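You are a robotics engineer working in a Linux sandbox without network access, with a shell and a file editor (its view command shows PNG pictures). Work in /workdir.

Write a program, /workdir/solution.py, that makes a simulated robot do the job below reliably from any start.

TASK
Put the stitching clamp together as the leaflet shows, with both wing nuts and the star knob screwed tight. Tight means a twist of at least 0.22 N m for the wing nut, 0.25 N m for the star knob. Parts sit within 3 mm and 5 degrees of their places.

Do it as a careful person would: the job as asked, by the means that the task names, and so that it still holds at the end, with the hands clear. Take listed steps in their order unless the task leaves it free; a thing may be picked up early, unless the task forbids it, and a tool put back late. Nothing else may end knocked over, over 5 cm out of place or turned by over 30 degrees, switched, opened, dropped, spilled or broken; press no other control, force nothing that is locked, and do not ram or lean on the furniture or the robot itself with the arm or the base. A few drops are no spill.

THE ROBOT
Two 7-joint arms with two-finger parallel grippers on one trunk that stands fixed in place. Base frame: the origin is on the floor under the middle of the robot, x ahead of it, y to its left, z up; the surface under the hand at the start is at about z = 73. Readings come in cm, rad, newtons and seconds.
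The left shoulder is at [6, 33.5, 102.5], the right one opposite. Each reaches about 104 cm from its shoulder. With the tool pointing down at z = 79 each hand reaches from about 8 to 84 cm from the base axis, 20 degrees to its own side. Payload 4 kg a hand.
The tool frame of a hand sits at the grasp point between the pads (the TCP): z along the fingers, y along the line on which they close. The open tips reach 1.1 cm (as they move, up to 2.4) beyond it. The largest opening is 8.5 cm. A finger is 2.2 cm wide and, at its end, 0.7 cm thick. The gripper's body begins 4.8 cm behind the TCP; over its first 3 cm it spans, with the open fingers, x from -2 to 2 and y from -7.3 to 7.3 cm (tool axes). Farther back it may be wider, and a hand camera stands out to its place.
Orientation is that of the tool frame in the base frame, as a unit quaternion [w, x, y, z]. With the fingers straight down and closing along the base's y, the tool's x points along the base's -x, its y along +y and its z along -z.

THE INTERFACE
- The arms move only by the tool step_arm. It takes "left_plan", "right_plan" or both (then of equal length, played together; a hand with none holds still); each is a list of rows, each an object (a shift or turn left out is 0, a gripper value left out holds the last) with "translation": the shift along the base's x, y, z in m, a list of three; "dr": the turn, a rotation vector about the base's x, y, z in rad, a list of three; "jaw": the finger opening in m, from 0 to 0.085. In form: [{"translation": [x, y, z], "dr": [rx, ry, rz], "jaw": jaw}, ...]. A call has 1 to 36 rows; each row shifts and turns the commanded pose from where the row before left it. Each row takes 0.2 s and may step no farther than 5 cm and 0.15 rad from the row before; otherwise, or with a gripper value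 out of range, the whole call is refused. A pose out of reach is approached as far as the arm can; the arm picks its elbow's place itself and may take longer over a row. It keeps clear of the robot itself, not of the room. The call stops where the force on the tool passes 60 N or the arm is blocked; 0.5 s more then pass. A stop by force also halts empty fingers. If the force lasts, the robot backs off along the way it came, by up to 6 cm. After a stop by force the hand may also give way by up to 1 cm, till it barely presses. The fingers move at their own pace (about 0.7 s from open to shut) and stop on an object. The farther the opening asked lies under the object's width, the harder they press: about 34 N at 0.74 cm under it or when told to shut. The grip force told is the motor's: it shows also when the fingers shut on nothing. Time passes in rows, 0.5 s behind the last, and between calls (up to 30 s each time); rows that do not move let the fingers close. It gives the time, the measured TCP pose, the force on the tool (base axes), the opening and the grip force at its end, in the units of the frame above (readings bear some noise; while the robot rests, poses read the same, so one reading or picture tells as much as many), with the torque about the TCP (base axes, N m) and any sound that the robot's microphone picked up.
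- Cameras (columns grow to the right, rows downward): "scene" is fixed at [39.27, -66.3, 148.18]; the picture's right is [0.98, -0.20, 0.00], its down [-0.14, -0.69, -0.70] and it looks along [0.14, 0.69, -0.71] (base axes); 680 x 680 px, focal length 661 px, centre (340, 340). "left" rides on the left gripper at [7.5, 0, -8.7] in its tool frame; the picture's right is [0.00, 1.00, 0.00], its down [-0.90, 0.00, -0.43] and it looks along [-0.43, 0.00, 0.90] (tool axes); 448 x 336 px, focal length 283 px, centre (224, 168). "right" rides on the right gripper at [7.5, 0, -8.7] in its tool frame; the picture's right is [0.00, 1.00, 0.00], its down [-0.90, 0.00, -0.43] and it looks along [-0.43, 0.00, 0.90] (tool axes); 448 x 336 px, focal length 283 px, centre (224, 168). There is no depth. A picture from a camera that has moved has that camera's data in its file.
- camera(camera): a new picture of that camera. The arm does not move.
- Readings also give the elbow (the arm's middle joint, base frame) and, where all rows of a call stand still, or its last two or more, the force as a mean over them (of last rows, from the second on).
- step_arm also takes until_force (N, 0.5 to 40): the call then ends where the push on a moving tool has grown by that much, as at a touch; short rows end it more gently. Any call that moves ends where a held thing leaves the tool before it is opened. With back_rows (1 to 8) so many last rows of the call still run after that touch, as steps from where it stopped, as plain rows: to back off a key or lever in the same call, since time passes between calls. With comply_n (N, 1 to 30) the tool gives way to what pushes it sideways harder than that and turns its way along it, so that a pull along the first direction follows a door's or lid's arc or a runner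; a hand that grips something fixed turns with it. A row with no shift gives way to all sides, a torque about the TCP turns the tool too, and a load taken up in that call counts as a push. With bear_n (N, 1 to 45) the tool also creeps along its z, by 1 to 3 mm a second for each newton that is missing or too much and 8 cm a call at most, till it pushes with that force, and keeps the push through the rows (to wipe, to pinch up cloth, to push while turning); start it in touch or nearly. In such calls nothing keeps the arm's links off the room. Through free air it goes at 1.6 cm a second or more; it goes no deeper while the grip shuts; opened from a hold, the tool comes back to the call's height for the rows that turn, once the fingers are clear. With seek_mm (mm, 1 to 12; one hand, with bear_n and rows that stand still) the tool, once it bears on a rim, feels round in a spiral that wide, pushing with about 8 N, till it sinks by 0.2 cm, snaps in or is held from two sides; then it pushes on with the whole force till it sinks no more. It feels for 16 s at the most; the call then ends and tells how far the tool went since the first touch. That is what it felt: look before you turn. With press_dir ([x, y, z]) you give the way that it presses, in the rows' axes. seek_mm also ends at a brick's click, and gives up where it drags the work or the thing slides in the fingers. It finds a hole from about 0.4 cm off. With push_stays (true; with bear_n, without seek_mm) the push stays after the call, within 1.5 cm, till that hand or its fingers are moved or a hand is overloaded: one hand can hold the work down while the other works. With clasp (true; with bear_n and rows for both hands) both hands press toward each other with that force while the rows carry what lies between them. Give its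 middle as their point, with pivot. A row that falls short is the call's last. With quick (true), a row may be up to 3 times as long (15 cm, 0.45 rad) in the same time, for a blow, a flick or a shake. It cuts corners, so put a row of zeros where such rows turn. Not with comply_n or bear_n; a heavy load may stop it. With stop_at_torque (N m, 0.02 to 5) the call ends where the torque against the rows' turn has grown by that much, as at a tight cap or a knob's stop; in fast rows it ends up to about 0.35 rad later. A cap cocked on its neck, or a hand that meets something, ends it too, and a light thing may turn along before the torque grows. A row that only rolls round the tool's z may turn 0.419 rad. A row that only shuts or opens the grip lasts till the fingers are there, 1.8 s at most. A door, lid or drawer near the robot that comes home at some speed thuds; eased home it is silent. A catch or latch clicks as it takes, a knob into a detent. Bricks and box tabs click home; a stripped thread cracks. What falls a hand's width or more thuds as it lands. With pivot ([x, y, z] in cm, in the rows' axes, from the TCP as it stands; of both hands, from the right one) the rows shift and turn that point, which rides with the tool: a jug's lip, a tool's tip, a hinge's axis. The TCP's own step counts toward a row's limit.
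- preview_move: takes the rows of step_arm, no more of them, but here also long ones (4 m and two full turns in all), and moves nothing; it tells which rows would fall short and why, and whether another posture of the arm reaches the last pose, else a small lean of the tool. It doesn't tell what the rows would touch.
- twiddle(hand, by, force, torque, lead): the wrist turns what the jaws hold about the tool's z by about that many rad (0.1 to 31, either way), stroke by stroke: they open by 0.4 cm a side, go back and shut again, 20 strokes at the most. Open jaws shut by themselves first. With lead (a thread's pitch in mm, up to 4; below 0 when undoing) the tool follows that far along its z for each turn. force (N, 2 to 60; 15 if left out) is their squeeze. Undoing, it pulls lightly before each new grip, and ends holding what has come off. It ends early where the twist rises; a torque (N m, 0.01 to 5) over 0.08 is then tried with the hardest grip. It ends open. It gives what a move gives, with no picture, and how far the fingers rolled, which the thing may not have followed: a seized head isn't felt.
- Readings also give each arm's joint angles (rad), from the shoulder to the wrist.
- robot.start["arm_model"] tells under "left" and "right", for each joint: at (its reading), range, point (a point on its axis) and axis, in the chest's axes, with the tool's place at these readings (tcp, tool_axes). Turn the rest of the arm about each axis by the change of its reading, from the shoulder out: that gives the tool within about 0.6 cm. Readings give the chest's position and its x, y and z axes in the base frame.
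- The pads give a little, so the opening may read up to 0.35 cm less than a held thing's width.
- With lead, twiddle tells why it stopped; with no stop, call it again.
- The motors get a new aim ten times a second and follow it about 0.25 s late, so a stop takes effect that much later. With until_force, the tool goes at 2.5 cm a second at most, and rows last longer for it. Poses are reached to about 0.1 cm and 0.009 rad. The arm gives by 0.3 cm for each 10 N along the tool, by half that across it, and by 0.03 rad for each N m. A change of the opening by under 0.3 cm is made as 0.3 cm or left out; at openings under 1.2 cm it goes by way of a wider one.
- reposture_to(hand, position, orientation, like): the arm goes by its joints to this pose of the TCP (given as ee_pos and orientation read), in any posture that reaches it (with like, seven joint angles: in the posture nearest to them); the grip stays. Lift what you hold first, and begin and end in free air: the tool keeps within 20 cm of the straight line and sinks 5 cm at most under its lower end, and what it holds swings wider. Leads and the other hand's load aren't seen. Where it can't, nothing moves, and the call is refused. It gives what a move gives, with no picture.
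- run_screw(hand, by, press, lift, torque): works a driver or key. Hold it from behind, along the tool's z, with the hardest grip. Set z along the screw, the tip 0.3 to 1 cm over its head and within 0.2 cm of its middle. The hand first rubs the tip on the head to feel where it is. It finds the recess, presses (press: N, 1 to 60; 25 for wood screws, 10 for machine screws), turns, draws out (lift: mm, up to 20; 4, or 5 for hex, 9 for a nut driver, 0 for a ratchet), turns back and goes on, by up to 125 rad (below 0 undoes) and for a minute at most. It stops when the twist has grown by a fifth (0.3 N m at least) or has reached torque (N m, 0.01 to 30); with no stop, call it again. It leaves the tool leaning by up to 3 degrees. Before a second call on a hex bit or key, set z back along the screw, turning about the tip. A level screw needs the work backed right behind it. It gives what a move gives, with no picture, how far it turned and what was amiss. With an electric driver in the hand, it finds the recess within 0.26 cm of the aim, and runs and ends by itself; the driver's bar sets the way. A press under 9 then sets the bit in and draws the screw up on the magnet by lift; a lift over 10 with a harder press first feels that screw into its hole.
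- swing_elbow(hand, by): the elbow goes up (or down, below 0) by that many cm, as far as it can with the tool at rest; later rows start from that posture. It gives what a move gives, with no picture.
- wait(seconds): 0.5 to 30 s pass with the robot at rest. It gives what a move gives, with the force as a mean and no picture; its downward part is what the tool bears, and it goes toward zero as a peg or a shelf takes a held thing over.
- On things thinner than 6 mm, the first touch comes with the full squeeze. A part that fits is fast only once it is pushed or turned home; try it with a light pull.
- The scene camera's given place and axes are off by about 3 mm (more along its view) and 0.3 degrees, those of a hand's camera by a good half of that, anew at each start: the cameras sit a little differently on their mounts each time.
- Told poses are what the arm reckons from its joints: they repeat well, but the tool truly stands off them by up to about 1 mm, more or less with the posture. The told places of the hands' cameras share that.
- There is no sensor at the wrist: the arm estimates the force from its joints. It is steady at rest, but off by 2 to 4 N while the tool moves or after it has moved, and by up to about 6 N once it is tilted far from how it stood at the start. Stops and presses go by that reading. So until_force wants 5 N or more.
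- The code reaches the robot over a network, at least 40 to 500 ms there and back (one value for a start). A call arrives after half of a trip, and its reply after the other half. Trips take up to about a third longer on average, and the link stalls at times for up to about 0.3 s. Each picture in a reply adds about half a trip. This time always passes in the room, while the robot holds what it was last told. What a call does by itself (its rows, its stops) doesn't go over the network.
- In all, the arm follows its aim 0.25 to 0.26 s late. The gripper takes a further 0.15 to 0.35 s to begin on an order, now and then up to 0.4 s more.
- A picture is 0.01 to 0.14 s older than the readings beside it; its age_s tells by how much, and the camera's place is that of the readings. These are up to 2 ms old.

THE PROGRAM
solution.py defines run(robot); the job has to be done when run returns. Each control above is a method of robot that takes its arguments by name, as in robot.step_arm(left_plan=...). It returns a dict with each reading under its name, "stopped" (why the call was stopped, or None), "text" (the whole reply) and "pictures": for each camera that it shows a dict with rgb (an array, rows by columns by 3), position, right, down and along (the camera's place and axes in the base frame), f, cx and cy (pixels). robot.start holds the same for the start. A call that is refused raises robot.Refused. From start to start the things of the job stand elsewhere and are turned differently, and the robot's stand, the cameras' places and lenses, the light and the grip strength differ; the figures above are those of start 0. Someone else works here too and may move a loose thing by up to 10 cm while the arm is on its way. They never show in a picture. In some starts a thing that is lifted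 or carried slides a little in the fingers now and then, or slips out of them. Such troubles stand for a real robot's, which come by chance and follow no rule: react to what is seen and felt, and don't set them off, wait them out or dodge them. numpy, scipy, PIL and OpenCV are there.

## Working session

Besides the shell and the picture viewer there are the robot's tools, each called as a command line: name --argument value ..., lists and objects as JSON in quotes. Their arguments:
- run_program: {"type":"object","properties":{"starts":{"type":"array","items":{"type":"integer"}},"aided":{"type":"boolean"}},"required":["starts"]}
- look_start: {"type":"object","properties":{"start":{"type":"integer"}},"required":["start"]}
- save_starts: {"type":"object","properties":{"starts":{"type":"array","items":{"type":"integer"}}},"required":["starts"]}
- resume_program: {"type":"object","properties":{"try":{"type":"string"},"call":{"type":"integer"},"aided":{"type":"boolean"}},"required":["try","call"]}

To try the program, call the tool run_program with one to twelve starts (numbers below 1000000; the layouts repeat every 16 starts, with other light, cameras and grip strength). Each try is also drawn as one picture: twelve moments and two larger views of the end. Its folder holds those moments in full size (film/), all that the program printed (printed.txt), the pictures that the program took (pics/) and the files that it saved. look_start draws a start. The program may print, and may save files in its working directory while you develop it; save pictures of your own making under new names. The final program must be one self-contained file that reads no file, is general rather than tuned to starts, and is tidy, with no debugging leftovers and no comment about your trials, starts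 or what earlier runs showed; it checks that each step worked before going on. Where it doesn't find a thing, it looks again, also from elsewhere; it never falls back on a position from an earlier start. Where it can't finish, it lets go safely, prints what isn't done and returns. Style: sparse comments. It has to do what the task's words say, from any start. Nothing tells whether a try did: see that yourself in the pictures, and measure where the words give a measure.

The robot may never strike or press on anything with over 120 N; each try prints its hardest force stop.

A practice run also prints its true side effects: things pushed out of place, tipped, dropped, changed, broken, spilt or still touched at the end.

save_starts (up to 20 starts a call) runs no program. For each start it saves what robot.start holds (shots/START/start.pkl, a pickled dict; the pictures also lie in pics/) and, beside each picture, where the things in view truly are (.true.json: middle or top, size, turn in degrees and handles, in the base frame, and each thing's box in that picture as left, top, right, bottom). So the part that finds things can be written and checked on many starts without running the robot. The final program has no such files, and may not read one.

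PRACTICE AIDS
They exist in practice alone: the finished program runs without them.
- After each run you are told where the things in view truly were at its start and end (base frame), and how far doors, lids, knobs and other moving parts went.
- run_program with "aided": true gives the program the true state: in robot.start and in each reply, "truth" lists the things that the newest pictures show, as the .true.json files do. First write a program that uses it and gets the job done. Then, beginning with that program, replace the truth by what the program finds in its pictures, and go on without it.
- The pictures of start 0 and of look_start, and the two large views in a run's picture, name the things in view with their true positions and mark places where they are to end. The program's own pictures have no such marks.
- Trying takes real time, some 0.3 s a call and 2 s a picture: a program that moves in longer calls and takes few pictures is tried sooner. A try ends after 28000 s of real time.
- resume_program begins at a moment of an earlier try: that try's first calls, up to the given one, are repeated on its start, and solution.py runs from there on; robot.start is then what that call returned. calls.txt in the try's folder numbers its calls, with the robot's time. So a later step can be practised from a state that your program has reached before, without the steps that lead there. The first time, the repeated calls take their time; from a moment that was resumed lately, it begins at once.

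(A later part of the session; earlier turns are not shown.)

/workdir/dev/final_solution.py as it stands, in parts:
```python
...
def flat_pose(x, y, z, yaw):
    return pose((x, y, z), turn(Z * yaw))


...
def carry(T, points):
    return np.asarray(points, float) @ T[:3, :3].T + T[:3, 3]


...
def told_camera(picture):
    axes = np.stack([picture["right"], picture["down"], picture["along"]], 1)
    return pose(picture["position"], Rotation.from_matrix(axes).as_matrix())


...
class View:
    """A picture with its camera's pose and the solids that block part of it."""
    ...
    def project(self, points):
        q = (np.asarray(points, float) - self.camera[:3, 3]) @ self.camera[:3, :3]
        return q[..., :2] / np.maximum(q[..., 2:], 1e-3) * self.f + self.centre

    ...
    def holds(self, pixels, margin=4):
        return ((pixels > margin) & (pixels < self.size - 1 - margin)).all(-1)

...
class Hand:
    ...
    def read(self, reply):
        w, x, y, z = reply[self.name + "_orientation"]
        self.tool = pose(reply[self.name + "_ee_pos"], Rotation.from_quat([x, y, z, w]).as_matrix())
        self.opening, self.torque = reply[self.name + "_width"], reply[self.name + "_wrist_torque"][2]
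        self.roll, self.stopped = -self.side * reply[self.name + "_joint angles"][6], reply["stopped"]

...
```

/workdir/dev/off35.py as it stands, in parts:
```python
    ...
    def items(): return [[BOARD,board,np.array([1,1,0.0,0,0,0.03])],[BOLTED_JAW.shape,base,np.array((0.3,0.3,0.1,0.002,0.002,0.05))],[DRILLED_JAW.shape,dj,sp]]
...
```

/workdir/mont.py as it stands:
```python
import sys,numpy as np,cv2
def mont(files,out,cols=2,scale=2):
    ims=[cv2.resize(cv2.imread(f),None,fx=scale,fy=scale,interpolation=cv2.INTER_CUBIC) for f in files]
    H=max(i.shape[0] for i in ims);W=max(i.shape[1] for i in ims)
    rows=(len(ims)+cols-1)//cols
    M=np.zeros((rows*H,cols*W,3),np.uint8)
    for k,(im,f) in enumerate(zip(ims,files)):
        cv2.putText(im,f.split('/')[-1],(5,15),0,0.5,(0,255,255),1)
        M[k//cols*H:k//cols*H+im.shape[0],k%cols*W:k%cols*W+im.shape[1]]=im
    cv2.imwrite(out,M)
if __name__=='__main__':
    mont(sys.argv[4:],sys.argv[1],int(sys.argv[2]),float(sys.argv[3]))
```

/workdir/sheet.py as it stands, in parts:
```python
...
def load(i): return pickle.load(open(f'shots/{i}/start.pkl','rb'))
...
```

run_program --starts '[72,73,74,75,76,77,78,79,80,81]'

```text
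start 72: the program ran to its end; ended at 998 s after 498 calls; force stops 0; side effects: none; picture: runs/037_start72/film.png
truly, at the start (base frame, cm): bolted clamp jaw middle [45.3, -0.4, 78.6], turned 92.0 degrees; spacer block middle [47.8, 32.0, 76.0], turned -42.0 degrees; leather shim middle [35.9, 26.0, 75.5], turned -90.0 degrees; jaw pad middle [26.9, 26.1, 75.5], turned -90.0 degrees; clamp spring middle [22.4, -23.2, 76.2], turned 5.0 degrees; drilled clamp jaw middle [29.2, -0.4, 77.0], turned -90.0 degrees; clamp washer middle [26.5, -22.4, 75.4], turned -90.0 degrees; clamp washer middle [26.4, -27.9, 75.4], turned -90.0 degrees; clamp washer middle [26.4, -33.4, 75.4], turned -90.0 degrees; wing nut middle [49.4, -20.8, 75.5], turned -37.0 degrees; wing nut middle [35.9, -17.7, 75.5], turned -8.0 degrees; star knob middle [47.0, -27.0, 75.7], turned -29.0 degrees; stitching clamp leaflet middle [66.0, -9.0, 86.3], turned -99.0 degrees; stitching clamp work board middle [36.1, -1.5, 74.9], turned -90.0 degrees
truly, at the end (base frame, cm): bolted clamp jaw middle [45.1, -0.4, 78.6], turned 89.0 degrees; spacer block middle [45.0, -7.9, 77.8], turned -91.0 degrees; leather shim middle [45.0, -7.9, 79.5], turned 89.0 degrees; jaw pad middle [45.3, 14.7, 77.7], turned 179.0 degrees; drilled clamp jaw middle [45.0, 1.4, 79.8], turned 90.0 degrees; clamp washer middle [44.9, -11.2, 81.6], turned 89.0 degrees; clamp washer middle [45.1, -4.7, 81.6], turned 177.0 degrees; wing nut middle [44.9, -11.1, 82.7], turned 173.0 degrees; wing nut middle [45.0, -4.6, 82.7], turned -7.0 degrees; star knob middle [45.1, 4.4, 82.9], turned -59.0 degrees

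start 73: the program ran to its end; ended at 986 s after 515 calls; force stops 0; side effects: none; picture: runs/037_start73/film.png
truly, at the start (base frame, cm): bolted clamp jaw middle [44.3, -8.6, 78.6], turned 85.0 degrees; spacer block middle [49.8, 23.4, 76.0], turned 14.0 degrees; leather shim middle [37.0, 17.1, 75.5], turned -90.0 degrees; jaw pad middle [28.0, 17.1, 75.5], turned -90.0 degrees; clamp spring middle [50.4, -42.6, 76.2], turned -159.0 degrees; drilled clamp jaw middle [30.5, -9.4, 77.0], turned -90.0 degrees; clamp washer middle [28.0, -31.4, 75.4], turned -90.0 degrees; clamp washer middle [28.0, -36.9, 75.4], turned -90.0 degrees; clamp washer middle [28.0, -42.4, 75.4], turned -90.0 degrees; wing nut middle [32.5, -34.8, 75.5], turned -175.0 degrees; wing nut middle [44.9, -29.5, 75.5], turned 176.0 degrees; star knob middle [34.2, -40.4, 75.7], turned -29.0 degrees; stitching clamp leaflet middle [64.5, -21.5, 86.3], turned -91.0 degrees; stitching clamp work board middle [37.5, -10.4, 74.9], turned -90.0 degrees
truly, at the end (base frame, cm): bolted clamp jaw middle [44.4, -8.6, 78.6], turned 83.0 degrees; spacer block middle [43.6, -16.0, 77.8], turned -97.0 degrees; leather shim middle [43.6, -16.0, 79.5], turned 83.0 degrees; jaw pad middle [46.2, 6.3, 77.7], turned -7.0 degrees; drilled clamp jaw middle [44.6, -6.9, 79.8], turned 84.0 degrees; clamp washer middle [43.1, -19.3, 81.6], turned 171.0 degrees; clamp washer middle [43.9, -12.8, 81.6], turned 138.0 degrees; wing nut middle [43.1, -19.3, 82.7], turned -167.0 degrees; wing nut middle [43.9, -12.8, 82.7], turned -164.0 degrees; star knob middle [45.0, -3.9, 82.9], turned 179.0 degrees

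start 74: the program ran to its end; ended at 1626 s after 786 calls; force stops 0; side effects: none; picture: runs/037_start74/film.png
truly, at the start (base frame, cm): bolted clamp jaw middle [61.4, 0.8, 78.6], turned -89.0 degrees; spacer block middle [72.6, 33.2, 75.9], turned -34.0 degrees; leather shim middle [56.5, 27.4, 75.5], turned -89.0 degrees; jaw pad middle [47.5, 27.3, 75.5], turned -89.0 degrees; clamp spring middle [40.6, -12.7, 73.7], turned 94.0 degrees; drilled clamp jaw middle [50.4, 0.8, 77.0], turned -89.0 degrees; clamp washer middle [48.3, -21.2, 75.4], turned -89.0 degrees; clamp washer middle [48.4, -26.7, 75.4], turned -89.0 degrees; clamp washer middle [48.5, -32.2, 75.4], turned -89.0 degrees; wing nut middle [70.6, -5.0, 75.5], turned 65.0 degrees; wing nut middle [44.4, -36.2, 74.0], turned 169.0 degrees; star knob middle [62.0, -33.2, 75.7], turned -87.0 degrees; stitching clamp work board middle [57.4, -0.1, 74.9], turned -89.0 degrees
truly, at the end (base frame, cm): bolted clamp jaw middle [61.7, 0.7, 78.6], turned -91.0 degrees; spacer block middle [61.8, 8.2, 77.8], turned 89.0 degrees; leather shim middle [61.8, 8.2, 79.5], turned -91.0 degrees; drilled clamp jaw middle [61.6, -1.0, 79.8], turned -91.0 degrees; clamp washer middle [61.5, -4.0, 81.6], turned 27.0 degrees; clamp washer middle [61.8, 5.0, 81.6], turned -2.0 degrees; clamp washer middle [61.9, 11.5, 81.6], turned -19.0 degrees; wing nut middle [61.7, 5.0, 82.7], turned 132.0 degrees; wing nut middle [61.9, 11.5, 82.7], turned -12.0 degrees; star knob middle [61.6, -4.0, 82.9], turned -118.0 degrees
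wing nut: the wing nut isn't gripped

start 75: the program ran to its end; ended at 1047 s after 524 calls; force stops 0; side effects: none; picture: runs/037_start75/film.png
truly, at the start (base frame, cm): bolted clamp jaw middle [46.5, -9.0, 78.6], turned -89.0 degrees; spacer block middle [53.6, 25.0, 76.0], turned 35.0 degrees; leather shim middle [41.6, 17.6, 75.5], turned -89.0 degrees; jaw pad middle [32.6, 17.5, 75.5], turned -89.0 degrees; clamp spring middle [46.6, -30.4, 76.2], turned 104.0 degrees; drilled clamp jaw middle [35.5, -9.0, 77.0], turned -89.0 degrees; clamp washer middle [33.4, -31.0, 75.4], turned -89.0 degrees; clamp washer middle [33.5, -36.5, 75.4], turned -89.0 degrees; clamp washer middle [33.6, -42.0, 75.4], turned -89.0 degrees; wing nut middle [26.1, -35.0, 74.0], turned -93.0 degrees; wing nut middle [56.1, -11.7, 75.5], turned 30.0 degrees; star knob middle [56.0, -17.7, 75.7], turned -94.0 degrees; stitching clamp leaflet middle [71.3, -14.4, 86.3], turned -94.0 degrees; stitching clamp work board middle [42.6, -9.8, 74.9], turned -89.0 degrees
truly, at the end (base frame, cm): bolted clamp jaw middle [46.8, -8.9, 78.6], turned -91.0 degrees; spacer block middle [47.0, -1.4, 77.8], turned -91.0 degrees; leather shim middle [47.0, -1.4, 79.5], turned 89.0 degrees; jaw pad middle [46.5, -23.9, 77.7], turned 179.0 degrees; drilled clamp jaw middle [46.8, -10.5, 79.8], turned -91.0 degrees; clamp washer middle [47.1, 1.9, 81.6], turned 27.0 degrees; clamp washer middle [46.9, -4.6, 81.6], turned 28.0 degrees; clamp washer middle [46.7, -13.6, 81.6], turned -151.0 degrees; wing nut middle [47.1, 1.9, 82.7], turned 173.0 degrees; wing nut middle [46.9, -4.6, 82.7], turned -7.0 degrees; star knob middle [46.7, -13.6, 82.9], turned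 -161.0 degrees

start 76: the program ran to its end; ended at 1184 s after 596 calls; force stops 0; side effects: none; picture: runs/037_start76/film.png
truly, at the start (base frame, cm): bolted clamp jaw middle [64.3, -10.3, 78.6], turned 94.0 degrees; spacer block middle [66.3, 26.2, 76.0], turned 139.0 degrees; leather shim middle [52.0, 22.1, 75.5], turned -90.0 degrees; jaw pad middle [43.0, 22.1, 75.5], turned -90.0 degrees; clamp spring middle [39.8, -15.4, 76.2], turned 144.0 degrees; drilled clamp jaw middle [45.5, -4.4, 77.0], turned -90.0 degrees; clamp washer middle [43.0, -26.4, 75.4], turned -90.0 degrees; clamp washer middle [43.0, -31.9, 75.4], turned -90.0 degrees; clamp washer middle [43.0, -37.4, 75.4], turned -90.0 degrees; wing nut middle [54.5, -24.7, 75.5], turned 17.0 degrees; wing nut middle [56.8, -41.3, 74.0], turned 163.0 degrees; star knob middle [36.0, -27.7, 74.5], turned -103.0 degrees; stitching clamp work board middle [52.5, -5.4, 74.9], turned -90.0 degrees; stitching clamp leaflet middle [82.5, -9.7, 86.3], turned -96.0 degrees
truly, at the end (base frame, cm): bolted clamp jaw middle [64.6, -10.2, 78.6], turned 92.0 degrees; spacer block middle [64.9, -17.6, 77.8], turned 92.0 degrees; leather shim middle [64.9, -17.6, 79.5], turned -88.0 degrees; drilled clamp jaw middle [64.5, -8.5, 79.8], turned 92.0 degrees; clamp washer middle [65.0, -21.0, 81.6], turned 2.0 degrees; clamp washer middle [64.7, -14.5, 81.6], turned -149.0 degrees; wing nut middle [64.8, -14.4, 82.7], turned -30.0 degrees; wing nut middle [65.0, -20.9, 82.7], turned 174.0 degrees; star knob middle [64.4, -5.4, 82.9], turned -56.0 degrees

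start 77: the program ran to its end; ended at 1109 s after 583 calls; force stops 0; side effects: none; picture: runs/037_start77/film.png
truly, at the start (base frame, cm): bolted clamp jaw middle [50.8, 10.3, 78.6], turned -93.0 degrees; spacer block middle [61.9, 42.7, 76.0], turned -100.0 degrees; leather shim middle [47.5, 37.2, 75.5], turned -93.0 degrees; jaw pad middle [38.5, 37.6, 75.5], turned -93.0 degrees; clamp spring middle [44.1, -7.5, 76.2], turned 161.0 degrees; drilled clamp jaw middle [39.8, 11.0, 77.0], turned -93.0 degrees; clamp washer middle [36.3, -10.9, 75.4], turned -93.0 degrees; clamp washer middle [36.1, -16.4, 75.4], turned -93.0 degrees; clamp washer middle [35.8, -21.9, 75.4], turned -93.0 degrees; wing nut middle [59.8, -13.1, 75.5], turned 9.0 degrees; wing nut middle [31.9, -4.6, 75.5], turned 83.0 degrees; star knob middle [61.4, -25.6, 74.8], turned 125.0 degrees; stitching clamp work board middle [46.8, 9.7, 74.9], turned -93.0 degrees
truly, at the end (base frame, cm): bolted clamp jaw middle [51.1, 10.3, 78.6], turned -94.0 degrees; spacer block middle [51.7, 17.9, 77.8], turned 86.0 degrees; leather shim middle [51.7, 17.9, 79.5], turned -94.0 degrees; drilled clamp jaw middle [51.0, 8.6, 79.8], turned -94.0 degrees; clamp washer middle [51.5, 14.6, 81.6], turned -7.0 degrees; clamp washer middle [50.8, 5.6, 81.6], turned 22.0 degrees; clamp washer middle [51.9, 21.1, 81.6], turned 173.0 degrees; wing nut middle [51.4, 14.6, 82.7], turned 1.0 degrees; wing nut middle [51.9, 21.1, 82.7], turned 116.0 degrees; star knob middle [50.7, 5.6, 82.9], turned 128.0 degrees

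start 78: the program ran to its end; ended at 1137 s after 562 calls; force stops 0; side effects: none; picture: runs/037_start78/film.png
truly, at the start (base frame, cm): bolted clamp jaw middle [51.0, 2.7, 78.6], turned -89.0 degrees; spacer block middle [60.2, 33.1, 76.0], turned -135.0 degrees; leather shim middle [46.2, 29.4, 75.5], turned -89.0 degrees; jaw pad middle [37.2, 29.3, 75.5], turned -89.0 degrees; clamp spring middle [51.5, -29.2, 76.2], turned -30.0 degrees; drilled clamp jaw middle [40.0, 2.8, 77.0], turned -89.0 degrees; clamp washer middle [37.8, -19.2, 75.4], turned -89.0 degrees; clamp washer middle [37.8, -24.7, 75.4], turned -89.0 degrees; clamp washer middle [37.9, -30.2, 75.4], turned -89.0 degrees; wing nut middle [58.7, -2.2, 75.5], turned 110.0 degrees; wing nut middle [49.4, -19.8, 75.5], turned -115.0 degrees; star knob middle [61.9, -32.5, 75.7], turned -168.0 degrees; stitching clamp work board middle [47.0, 1.9, 74.9], turned -89.0 degrees; stitching clamp leaflet middle [77.0, -2.8, 86.3], turned -85.0 degrees
truly, at the end (base frame, cm): bolted clamp jaw middle [51.0, 2.8, 78.6], turned -90.0 degrees; spacer block middle [51.1, 10.2, 77.8], turned 89.0 degrees; leather shim middle [51.1, 10.2, 79.5], turned -91.0 degrees; drilled clamp jaw middle [51.0, 1.0, 79.8], turned -90.0 degrees; clamp washer middle [50.9, -2.0, 81.6], turned 29.0 degrees; clamp washer middle [51.1, 13.5, 81.6], turned 29.0 degrees; clamp washer middle [51.0, 7.0, 81.6], turned -29.0 degrees; wing nut middle [51.0, 7.0, 82.7], turned 11.0 degrees; wing nut middle [51.1, 13.5, 82.7], turned -157.0 degrees; star knob middle [51.0, -2.0, 82.9], turned 127.0 degrees

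start 79: the program ran to its end; ended at 1295 s after 636 calls; force stops 0; side effects: none; picture: runs/037_start79/film.png
truly, at the start (base frame, cm): bolted clamp jaw middle [64.7, 0.2, 78.6], turned 90.0 degrees; spacer block middle [54.6, 8.2, 76.0], turned 90.0 degrees; leather shim middle [50.5, 26.7, 75.5], turned -88.0 degrees; jaw pad middle [41.5, 26.4, 75.5], turned -88.0 degrees; clamp spring middle [60.4, -26.4, 76.2], turned -20.0 degrees; drilled clamp jaw middle [44.7, 0.0, 77.0], turned -88.0 degrees; clamp washer middle [42.8, -22.0, 75.4], turned -88.0 degrees; clamp washer middle [43.0, -27.5, 75.4], turned -88.0 degrees; clamp washer middle [43.1, -33.0, 75.4], turned -88.0 degrees; wing nut middle [56.9, -10.1, 75.5], turned 164.0 degrees; wing nut middle [48.4, -32.8, 75.5], turned 145.0 degrees; star knob middle [60.6, -32.8, 75.7], turned -47.0 degrees; stitching clamp work board middle [51.8, -0.8, 74.9], turned -88.0 degrees; stitching clamp leaflet middle [80.0, -9.0, 86.3], turned -88.0 degrees
truly, at the end (base frame, cm): bolted clamp jaw middle [65.7, 0.4, 78.6], turned 87.0 degrees; spacer block middle [65.4, -7.0, 77.8], turned 87.0 degrees; leather shim middle [65.4, -7.1, 79.5], turned -93.0 degrees; jaw pad middle [66.4, 15.4, 77.7], turned -2.0 degrees; drilled clamp jaw middle [65.7, 2.2, 79.8], turned 88.0 degrees; clamp washer middle [65.5, -3.8, 81.6], turned 31.0 degrees; clamp washer middle [65.9, 5.1, 81.6], turned -8.0 degrees; clamp washer middle [65.2, -10.3, 81.6], turned 29.0 degrees; wing nut middle [65.5, -3.8, 82.7], turned -173.0 degrees; wing nut middle [65.2, -10.3, 82.7], turned 147.0 degrees; star knob middle [65.9, 5.1, 82.9], turned 78.0 degrees
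star knob: the star knob doesn't go on

start 80: the program ran to its end; ended at 1601 s after 809 calls; force stops 0; side effects: none; picture: runs/037_start80/film.png
truly, at the start (base frame, cm): bolted clamp jaw middle [60.4, 2.7, 78.6], turned -89.0 degrees; spacer block middle [68.7, 33.4, 76.0], turned 36.0 degrees; leather shim middle [55.3, 29.3, 75.5], turned -89.0 degrees; jaw pad middle [46.3, 29.1, 75.5], turned -89.0 degrees; clamp spring middle [70.8, -26.6, 76.2], turned -157.0 degrees; drilled clamp jaw middle [49.4, 2.7, 77.0], turned -89.0 degrees; clamp washer middle [47.4, -19.3, 75.4], turned -89.0 degrees; clamp washer middle [47.5, -24.8, 75.4], turned -89.0 degrees; clamp washer middle [47.6, -30.3, 75.4], turned -89.0 degrees; wing nut middle [66.3, 3.7, 75.5], turned -67.0 degrees; wing nut middle [53.0, -26.1, 75.5], turned 17.0 degrees; star knob middle [62.7, -28.5, 75.7], turned -55.0 degrees; stitching clamp work board middle [56.4, 1.9, 74.9], turned -89.0 degrees
truly, at the end (base frame, cm): bolted clamp jaw middle [60.6, 2.4, 78.6], turned -91.0 degrees; spacer block middle [60.6, 9.9, 77.8], turned -91.0 degrees; leather shim middle [60.7, 9.9, 79.5], turned -91.0 degrees; jaw pad middle [60.4, -12.6, 77.7], turned -1.0 degrees; drilled clamp jaw middle [60.6, 0.8, 79.8], turned -91.0 degrees; clamp washer middle [60.5, -2.3, 81.6], turned -180.0 degrees; clamp washer middle [60.7, 13.2, 81.6], turned -29.0 degrees; clamp washer middle [60.7, 6.7, 81.6], turned 2.0 degrees; wing nut middle [60.6, 6.7, 82.7], turned -29.0 degrees; wing nut middle [60.7, 13.2, 82.7], turned -164.0 degrees; star knob middle [60.5, -2.3, 82.9], turned -86.0 degrees
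wing nut: the wing nut has been moved
wing nut: the wing nut isn't gripped

start 81: the program ran to its end; ended at 1114 s after 559 calls; force stops 0; side effects: none; picture: runs/037_start81/film.png
truly, at the start (base frame, cm): bolted clamp jaw middle [51.9, 4.8, 78.6], turned -91.0 degrees; spacer block middle [56.7, 31.5, 76.0], turned -89.0 degrees; leather shim middle [47.7, 31.6, 75.5], turned -91.0 degrees; jaw pad middle [38.7, 31.8, 75.5], turned -91.0 degrees; clamp spring middle [35.5, -2.3, 76.2], turned -135.0 degrees; drilled clamp jaw middle [40.9, 5.2, 77.0], turned -91.0 degrees; clamp washer middle [38.1, -16.7, 75.4], turned -91.0 degrees; clamp washer middle [38.0, -22.2, 75.4], turned -91.0 degrees; clamp washer middle [37.9, -27.7, 75.4], turned -91.0 degrees; wing nut middle [43.2, -25.0, 75.5], turned -136.0 degrees; wing nut middle [47.2, 1.8, 75.5], turned 88.0 degrees; star knob middle [53.6, -33.4, 74.4], turned 167.0 degrees; stitching clamp work board middle [47.9, 4.1, 74.9], turned -91.0 degrees; stitching clamp leaflet middle [76.7, -3.2, 86.3], turned -90.0 degrees
truly, at the end (base frame, cm): bolted clamp jaw middle [51.8, 4.1, 78.6], turned -92.0 degrees; spacer block middle [52.1, 11.6, 77.8], turned -92.0 degrees; drilled clamp jaw middle [51.7, 2.4, 79.8], turned -92.0 degrees; clamp washer middle [51.6, -0.7, 81.6], turned 19.0 degrees; clamp washer middle [52.2, 14.8, 81.6], turned 177.0 degrees; wing nut middle [52.2, 14.8, 82.7], turned -177.0 degrees; wing nut middle [52.0, 8.3, 82.7], turned 132.0 degrees; star knob middle [51.7, -0.7, 82.9], turned -116.0 degrees
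```

```bash
cd /workdir/runs; python3 - <<'E'
import glob,cv2,numpy as np
ims=[]
for s in range(72,82):
    im=cv2.imread(glob.glob(f'037_start{s}/film/11_*')[0]); 
    hsv=cv2.cvtColor(im,cv2.COLOR_BGR2HSV); m=((hsv[...,0]>55)&(hsv[...,0]<95)&(hsv[...,1]>50)).astype('u1')
    m=cv2.morphologyEx(m,cv2.MORPH_OPEN,np.ones((5,5))); y,x=np.nonzero(m); cx,cy=int(np.median(x)),int(np.median(y))
    im=cv2.copyMakeBorder(im,300,300,300,300,0)[cy+300-130:cy+300+110,cx+300-200:cx+300+200]
    im=cv2.resize(im,None,fx=1.6,fy=1.6,interpolation=cv2.INTER_CUBIC); cv2.putText(im,str(s),(5,20),0,0.7,(0,255,255),2); ims.append(im)
ims+=[ims[0]*0]*2
cv2.imwrite('../v/a.png',np.vstack([np.hstack(ims[i:i+3]) for i in range(0,12,3)]))
E
python3 ../mont.py ../v/c.png 4 1 $(for s in 72 73 74 75 76 77 78 79 80 81; do ls 037_start$s/pics/*.png | sort -t/ -k3 -n | tail -2; done)
```

```text
(no output)
```

View /workdir/v/a.png

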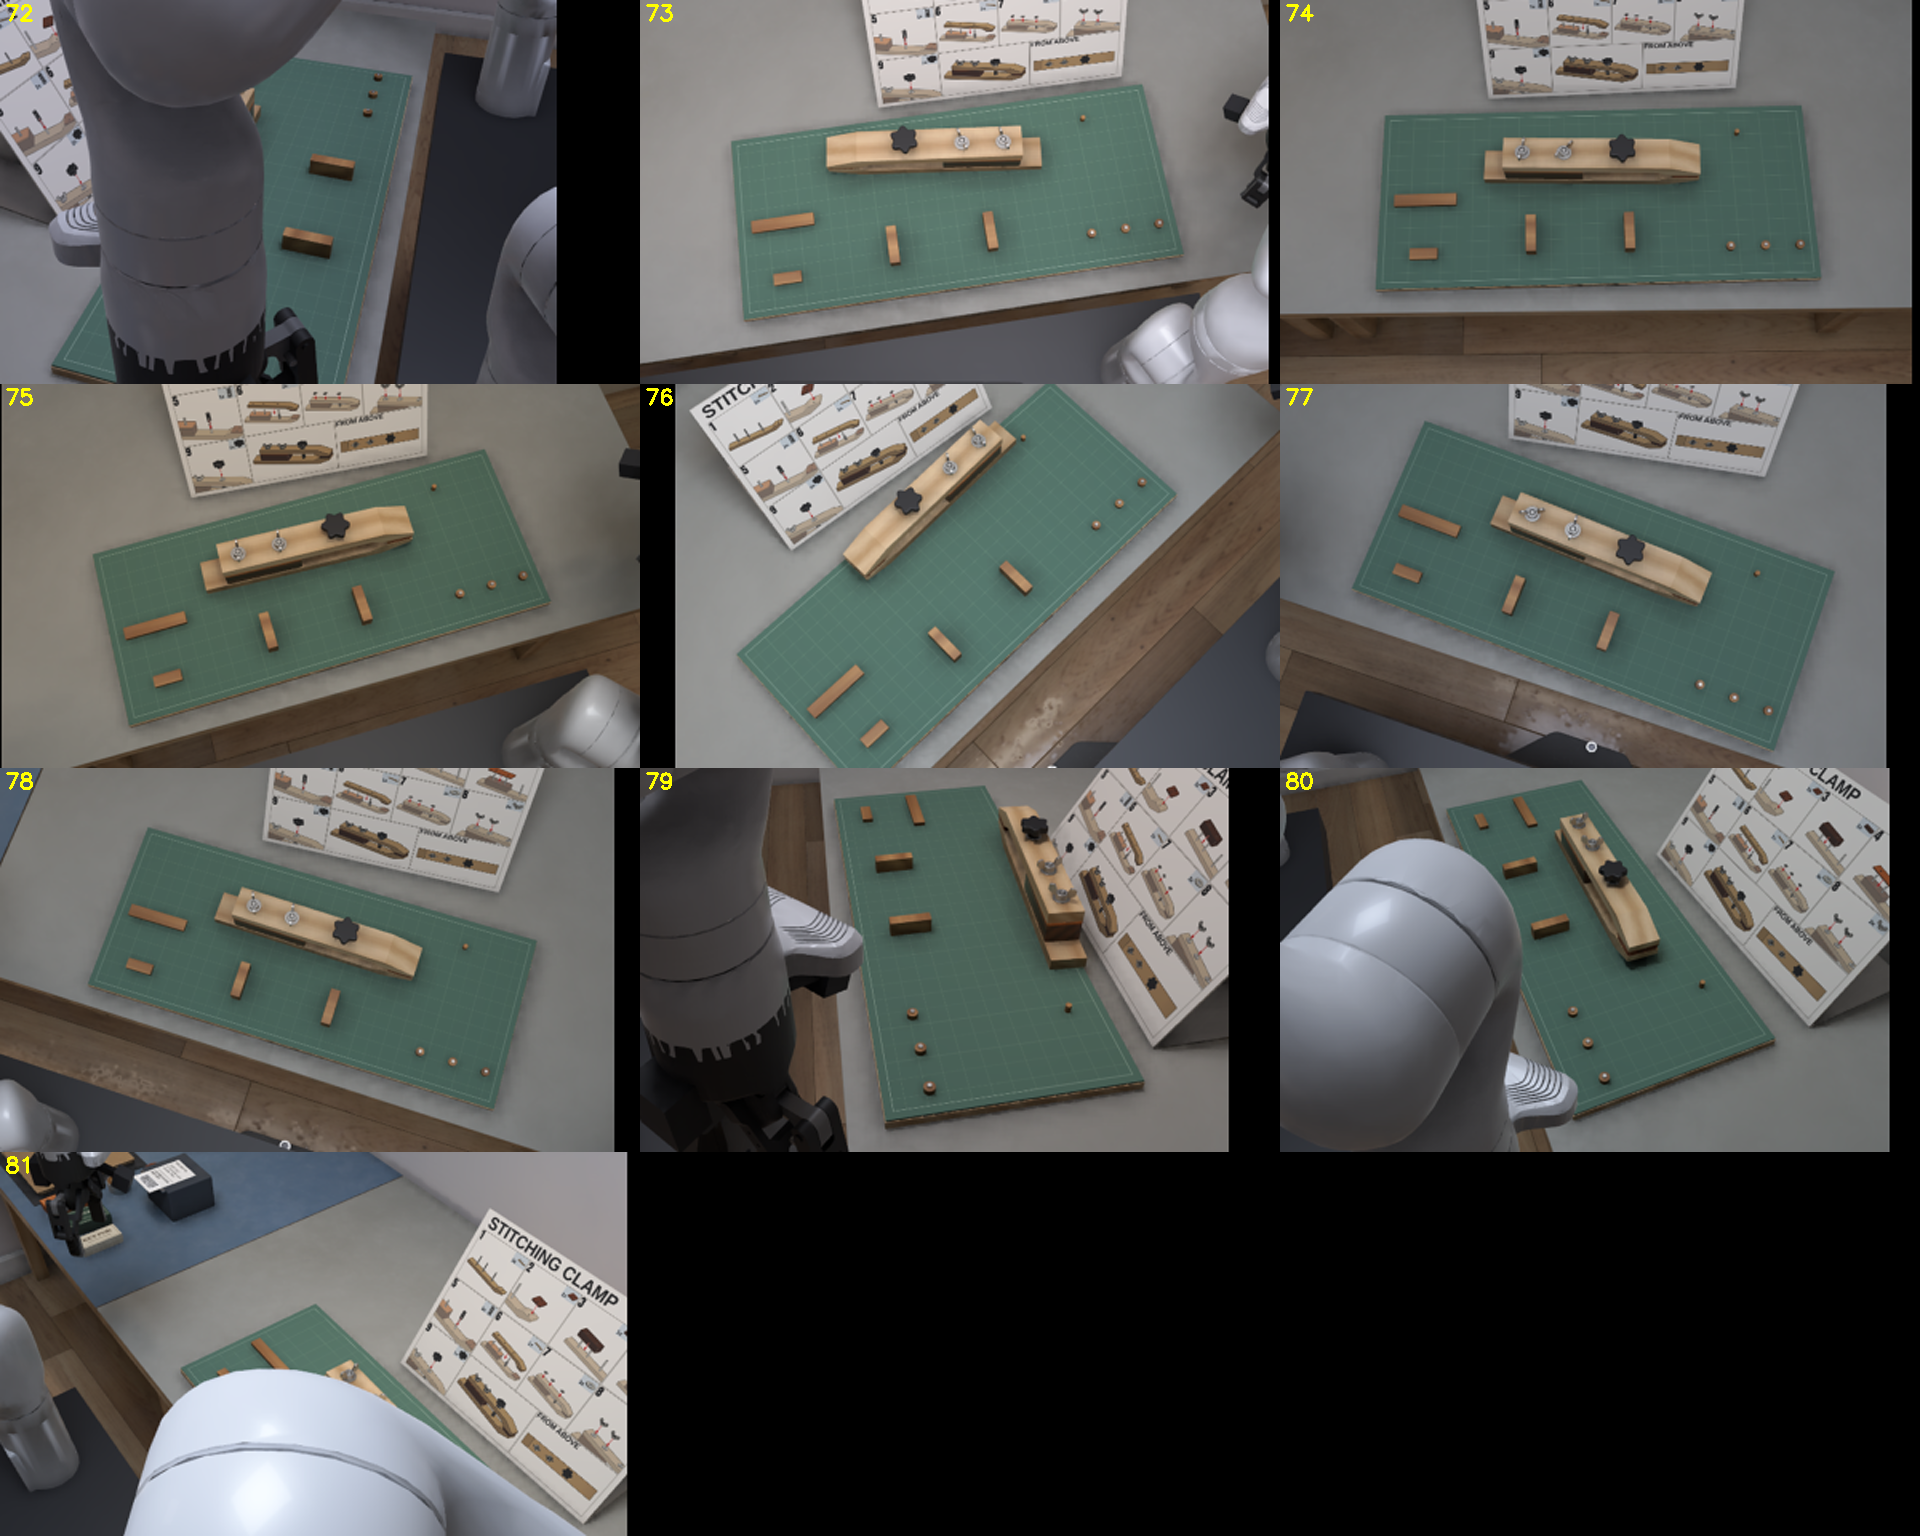

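View /workdir/v/c.png

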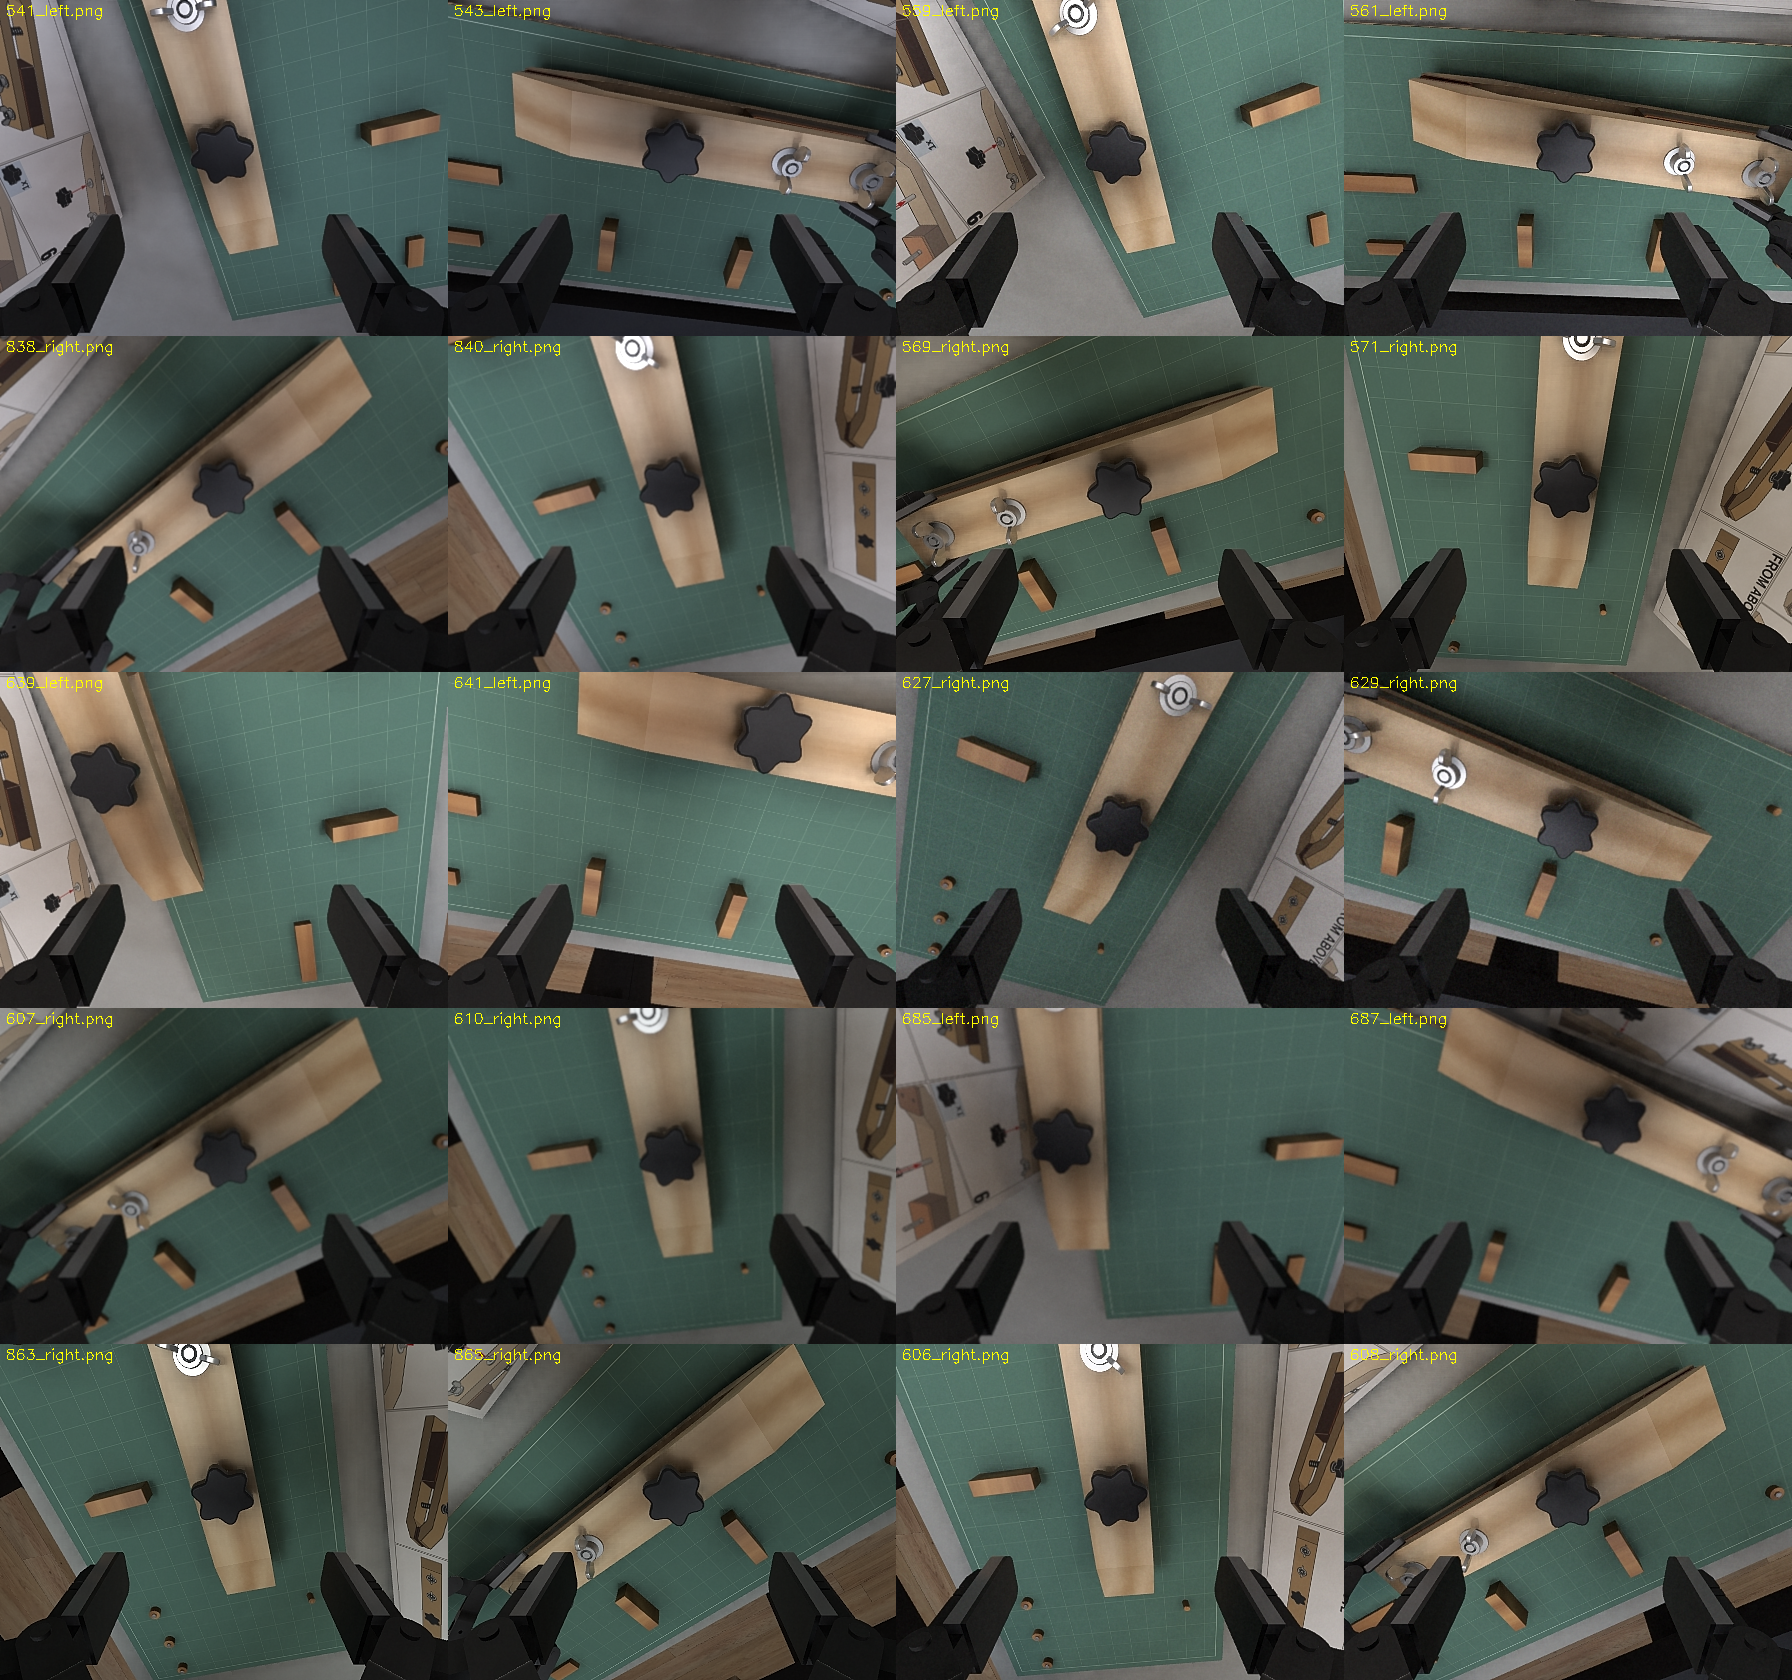

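```bash
cd /workdir/dev; export OMP_NUM_THREADS=1 OPENBLAS_NUM_THREADS=1; cat > off44.py <<'E'
exec(open('lib.py').read())
import json
from PIL import Image
ends={72:(45.2,-0.4,90),73:(44.3,-8.6,84),74:(61.5,0.8,-90),75:(46.6,-9,-90),76:(64.4,-10.2,93),77:(51,10.3,-93),78:(51,2.7,-90),79:(65,0.3,89),80:(60.5,2.6,-90),81:(51.9,4.6,-91)}
out=[]
for s,(x,y,a) in ends.items():
    B=flat_pose(x,y,74.5,math.radians(a))
    fs=sorted(glob.glob(f'/workdir/runs/037_start{s}/pics/*.json'),key=lambda f:int(f.split('/')[-1].split('_')[0]))
    best=None
    for f in fs[20:130]:
        p=json.load(open(f))
        if 'position' not in p: continue
        p['rgb']=np.array(Image.open(f[:-5]+'.png').convert('RGB')); v=View(p,told_camera(p))
        if not v.holds(v.project(carry(B,[(4.75,0,4),(-2.5,0,5.2)])),10).all(): continue
        px=np.rint(v.project(carry(B,(-2.3,1.2,5.16)))).astype(int); t=v.tint[px[1],px[0]]
        c=np.rint(v.project(carry(B,(4.75,0,8)))).astype(int)
        if t[0]>0.66 and t[1]>0.2: best=(best or [])+[f]
    out+=[f[:-5]+'.png' for f in best[-2:]]
print(' '.join(out))
E
python3 ../mont.py ../v/a.png 4 1 $(python3 off44.py); cd ../runs; python3 - <<'E'
import glob,json
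for s in (74,80,79):
    fs=sorted(glob.glob(f'037_start{s}/pics/*.json'),key=lambda f:int(f.split('/')[-1].split('_')[0]))
    print(s,[f.split('/')[-1][:-5] for f in fs if json.load(open(f)).get('position',[0,0,0])[2]>116 and 'scene' not in f])
E
```

```text
74 ['016_left', '028_right', '610_left', '621_right']
80 ['000_right', '016_left', '029_right', '358_left', '369_right', '620_left', '630_right']
79 ['016_left', '028_right', '583_left', '593_right']
```

View /workdir/v/a.png

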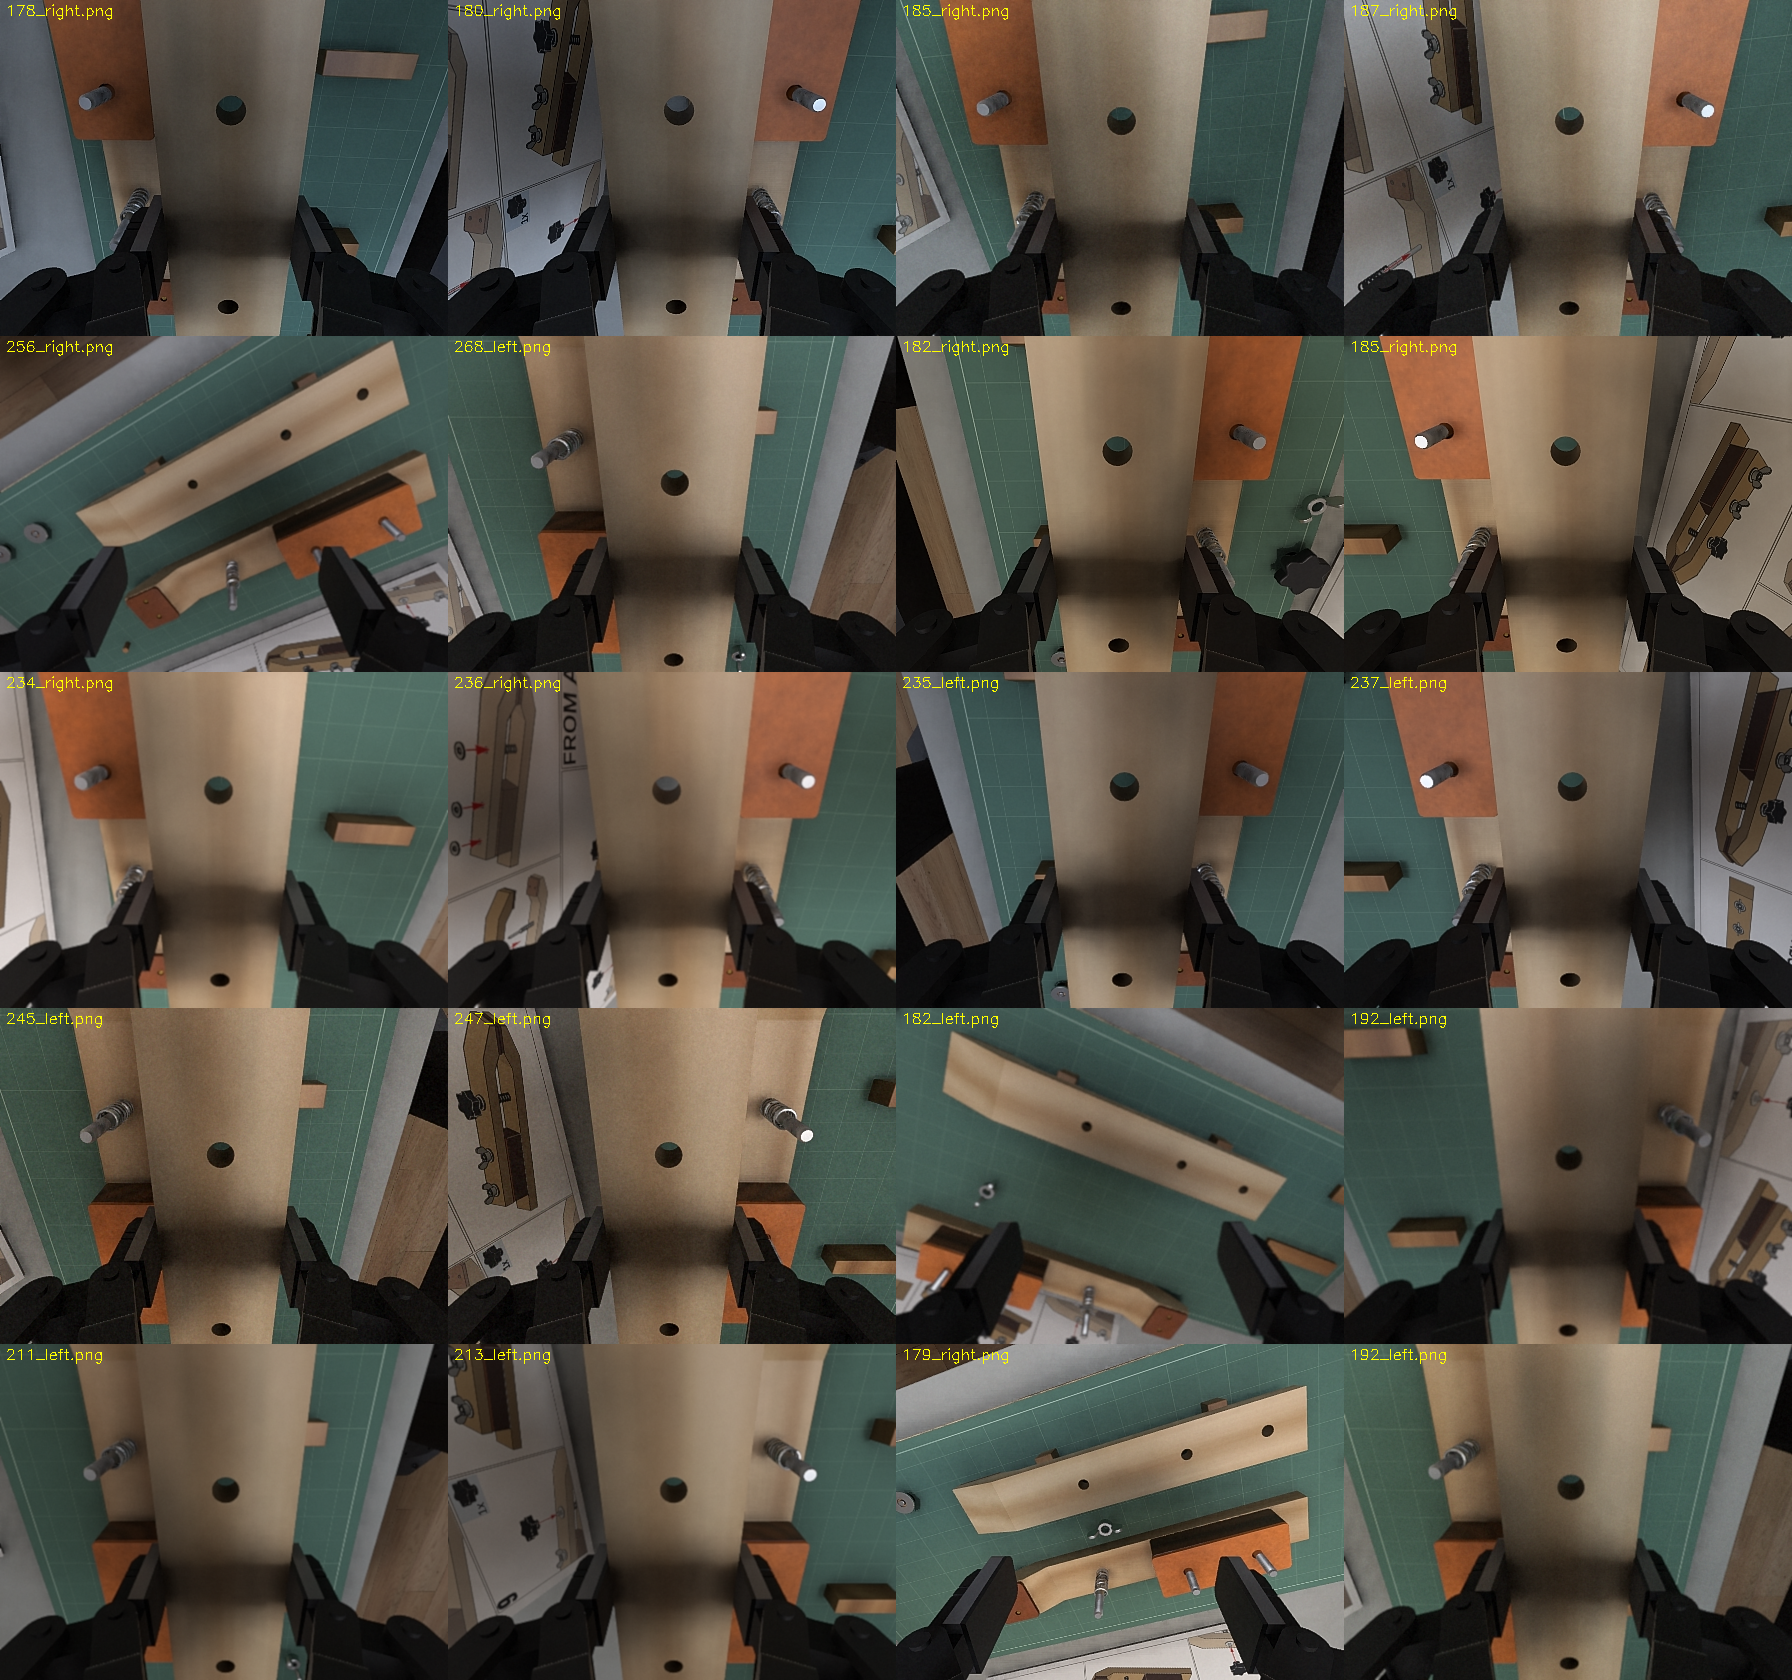

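```bash
cd /workdir/runs; pick(){ ls 037_start$1/pics/*.png | sort -t/ -k3 -n | awk -F/ -v a=$2 -v b=$3 '{split($3,n,"_"); if(n[1]+0>=a && n[1]+0<=b) print}'; }; python3 ../mont.py ../v/a.png 4 1 $(pick 78 200 244 | tail -4) $(pick 74 540 603 | tail -2) $(pick 74 622 640 | head -2) $(pick 80 540 613 | tail -2) $(pick 80 631 650 | head -2); cmp /workdir/solution.py 037_start81/solution.py && echo same; grep -n "#" /workdir/solution.py | grep -v "# ------" | cut -c1-140; grep -n "open(\|truth\|pickle" /workdir/solution.py
```

```text
same
276:# the tool's yaw, the width, the fingertips' height and how much higher they may be, a cost, a shift along x,
277:# the turn by which the fingers square the part, the tool's pitches, and how far the width may shrink as the part turns
280:# log red/green, log green/blue and log brightness against the board's green; size and height of the top face
336:# the leaflet's order; each seat is in the bolted jaw's frame
401:# how far a fit may shift and turn a thing along x, y and z
575:# what is fixed to the board, in its frame: the stands for the parts and a peg
1445:        # the arm's small errors differ from view to view
1477:# the twist is read with much noise: so many readings in a row, with a mean over so many N m, count as tight
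1562:        # squeezed hard while it rests, a washer's thin rim goes under the fingertips
1596:        # with a small part, a shift along the line of sight hardly shows
1692:        # the outline of a thin plate is much like that of the face under it
```

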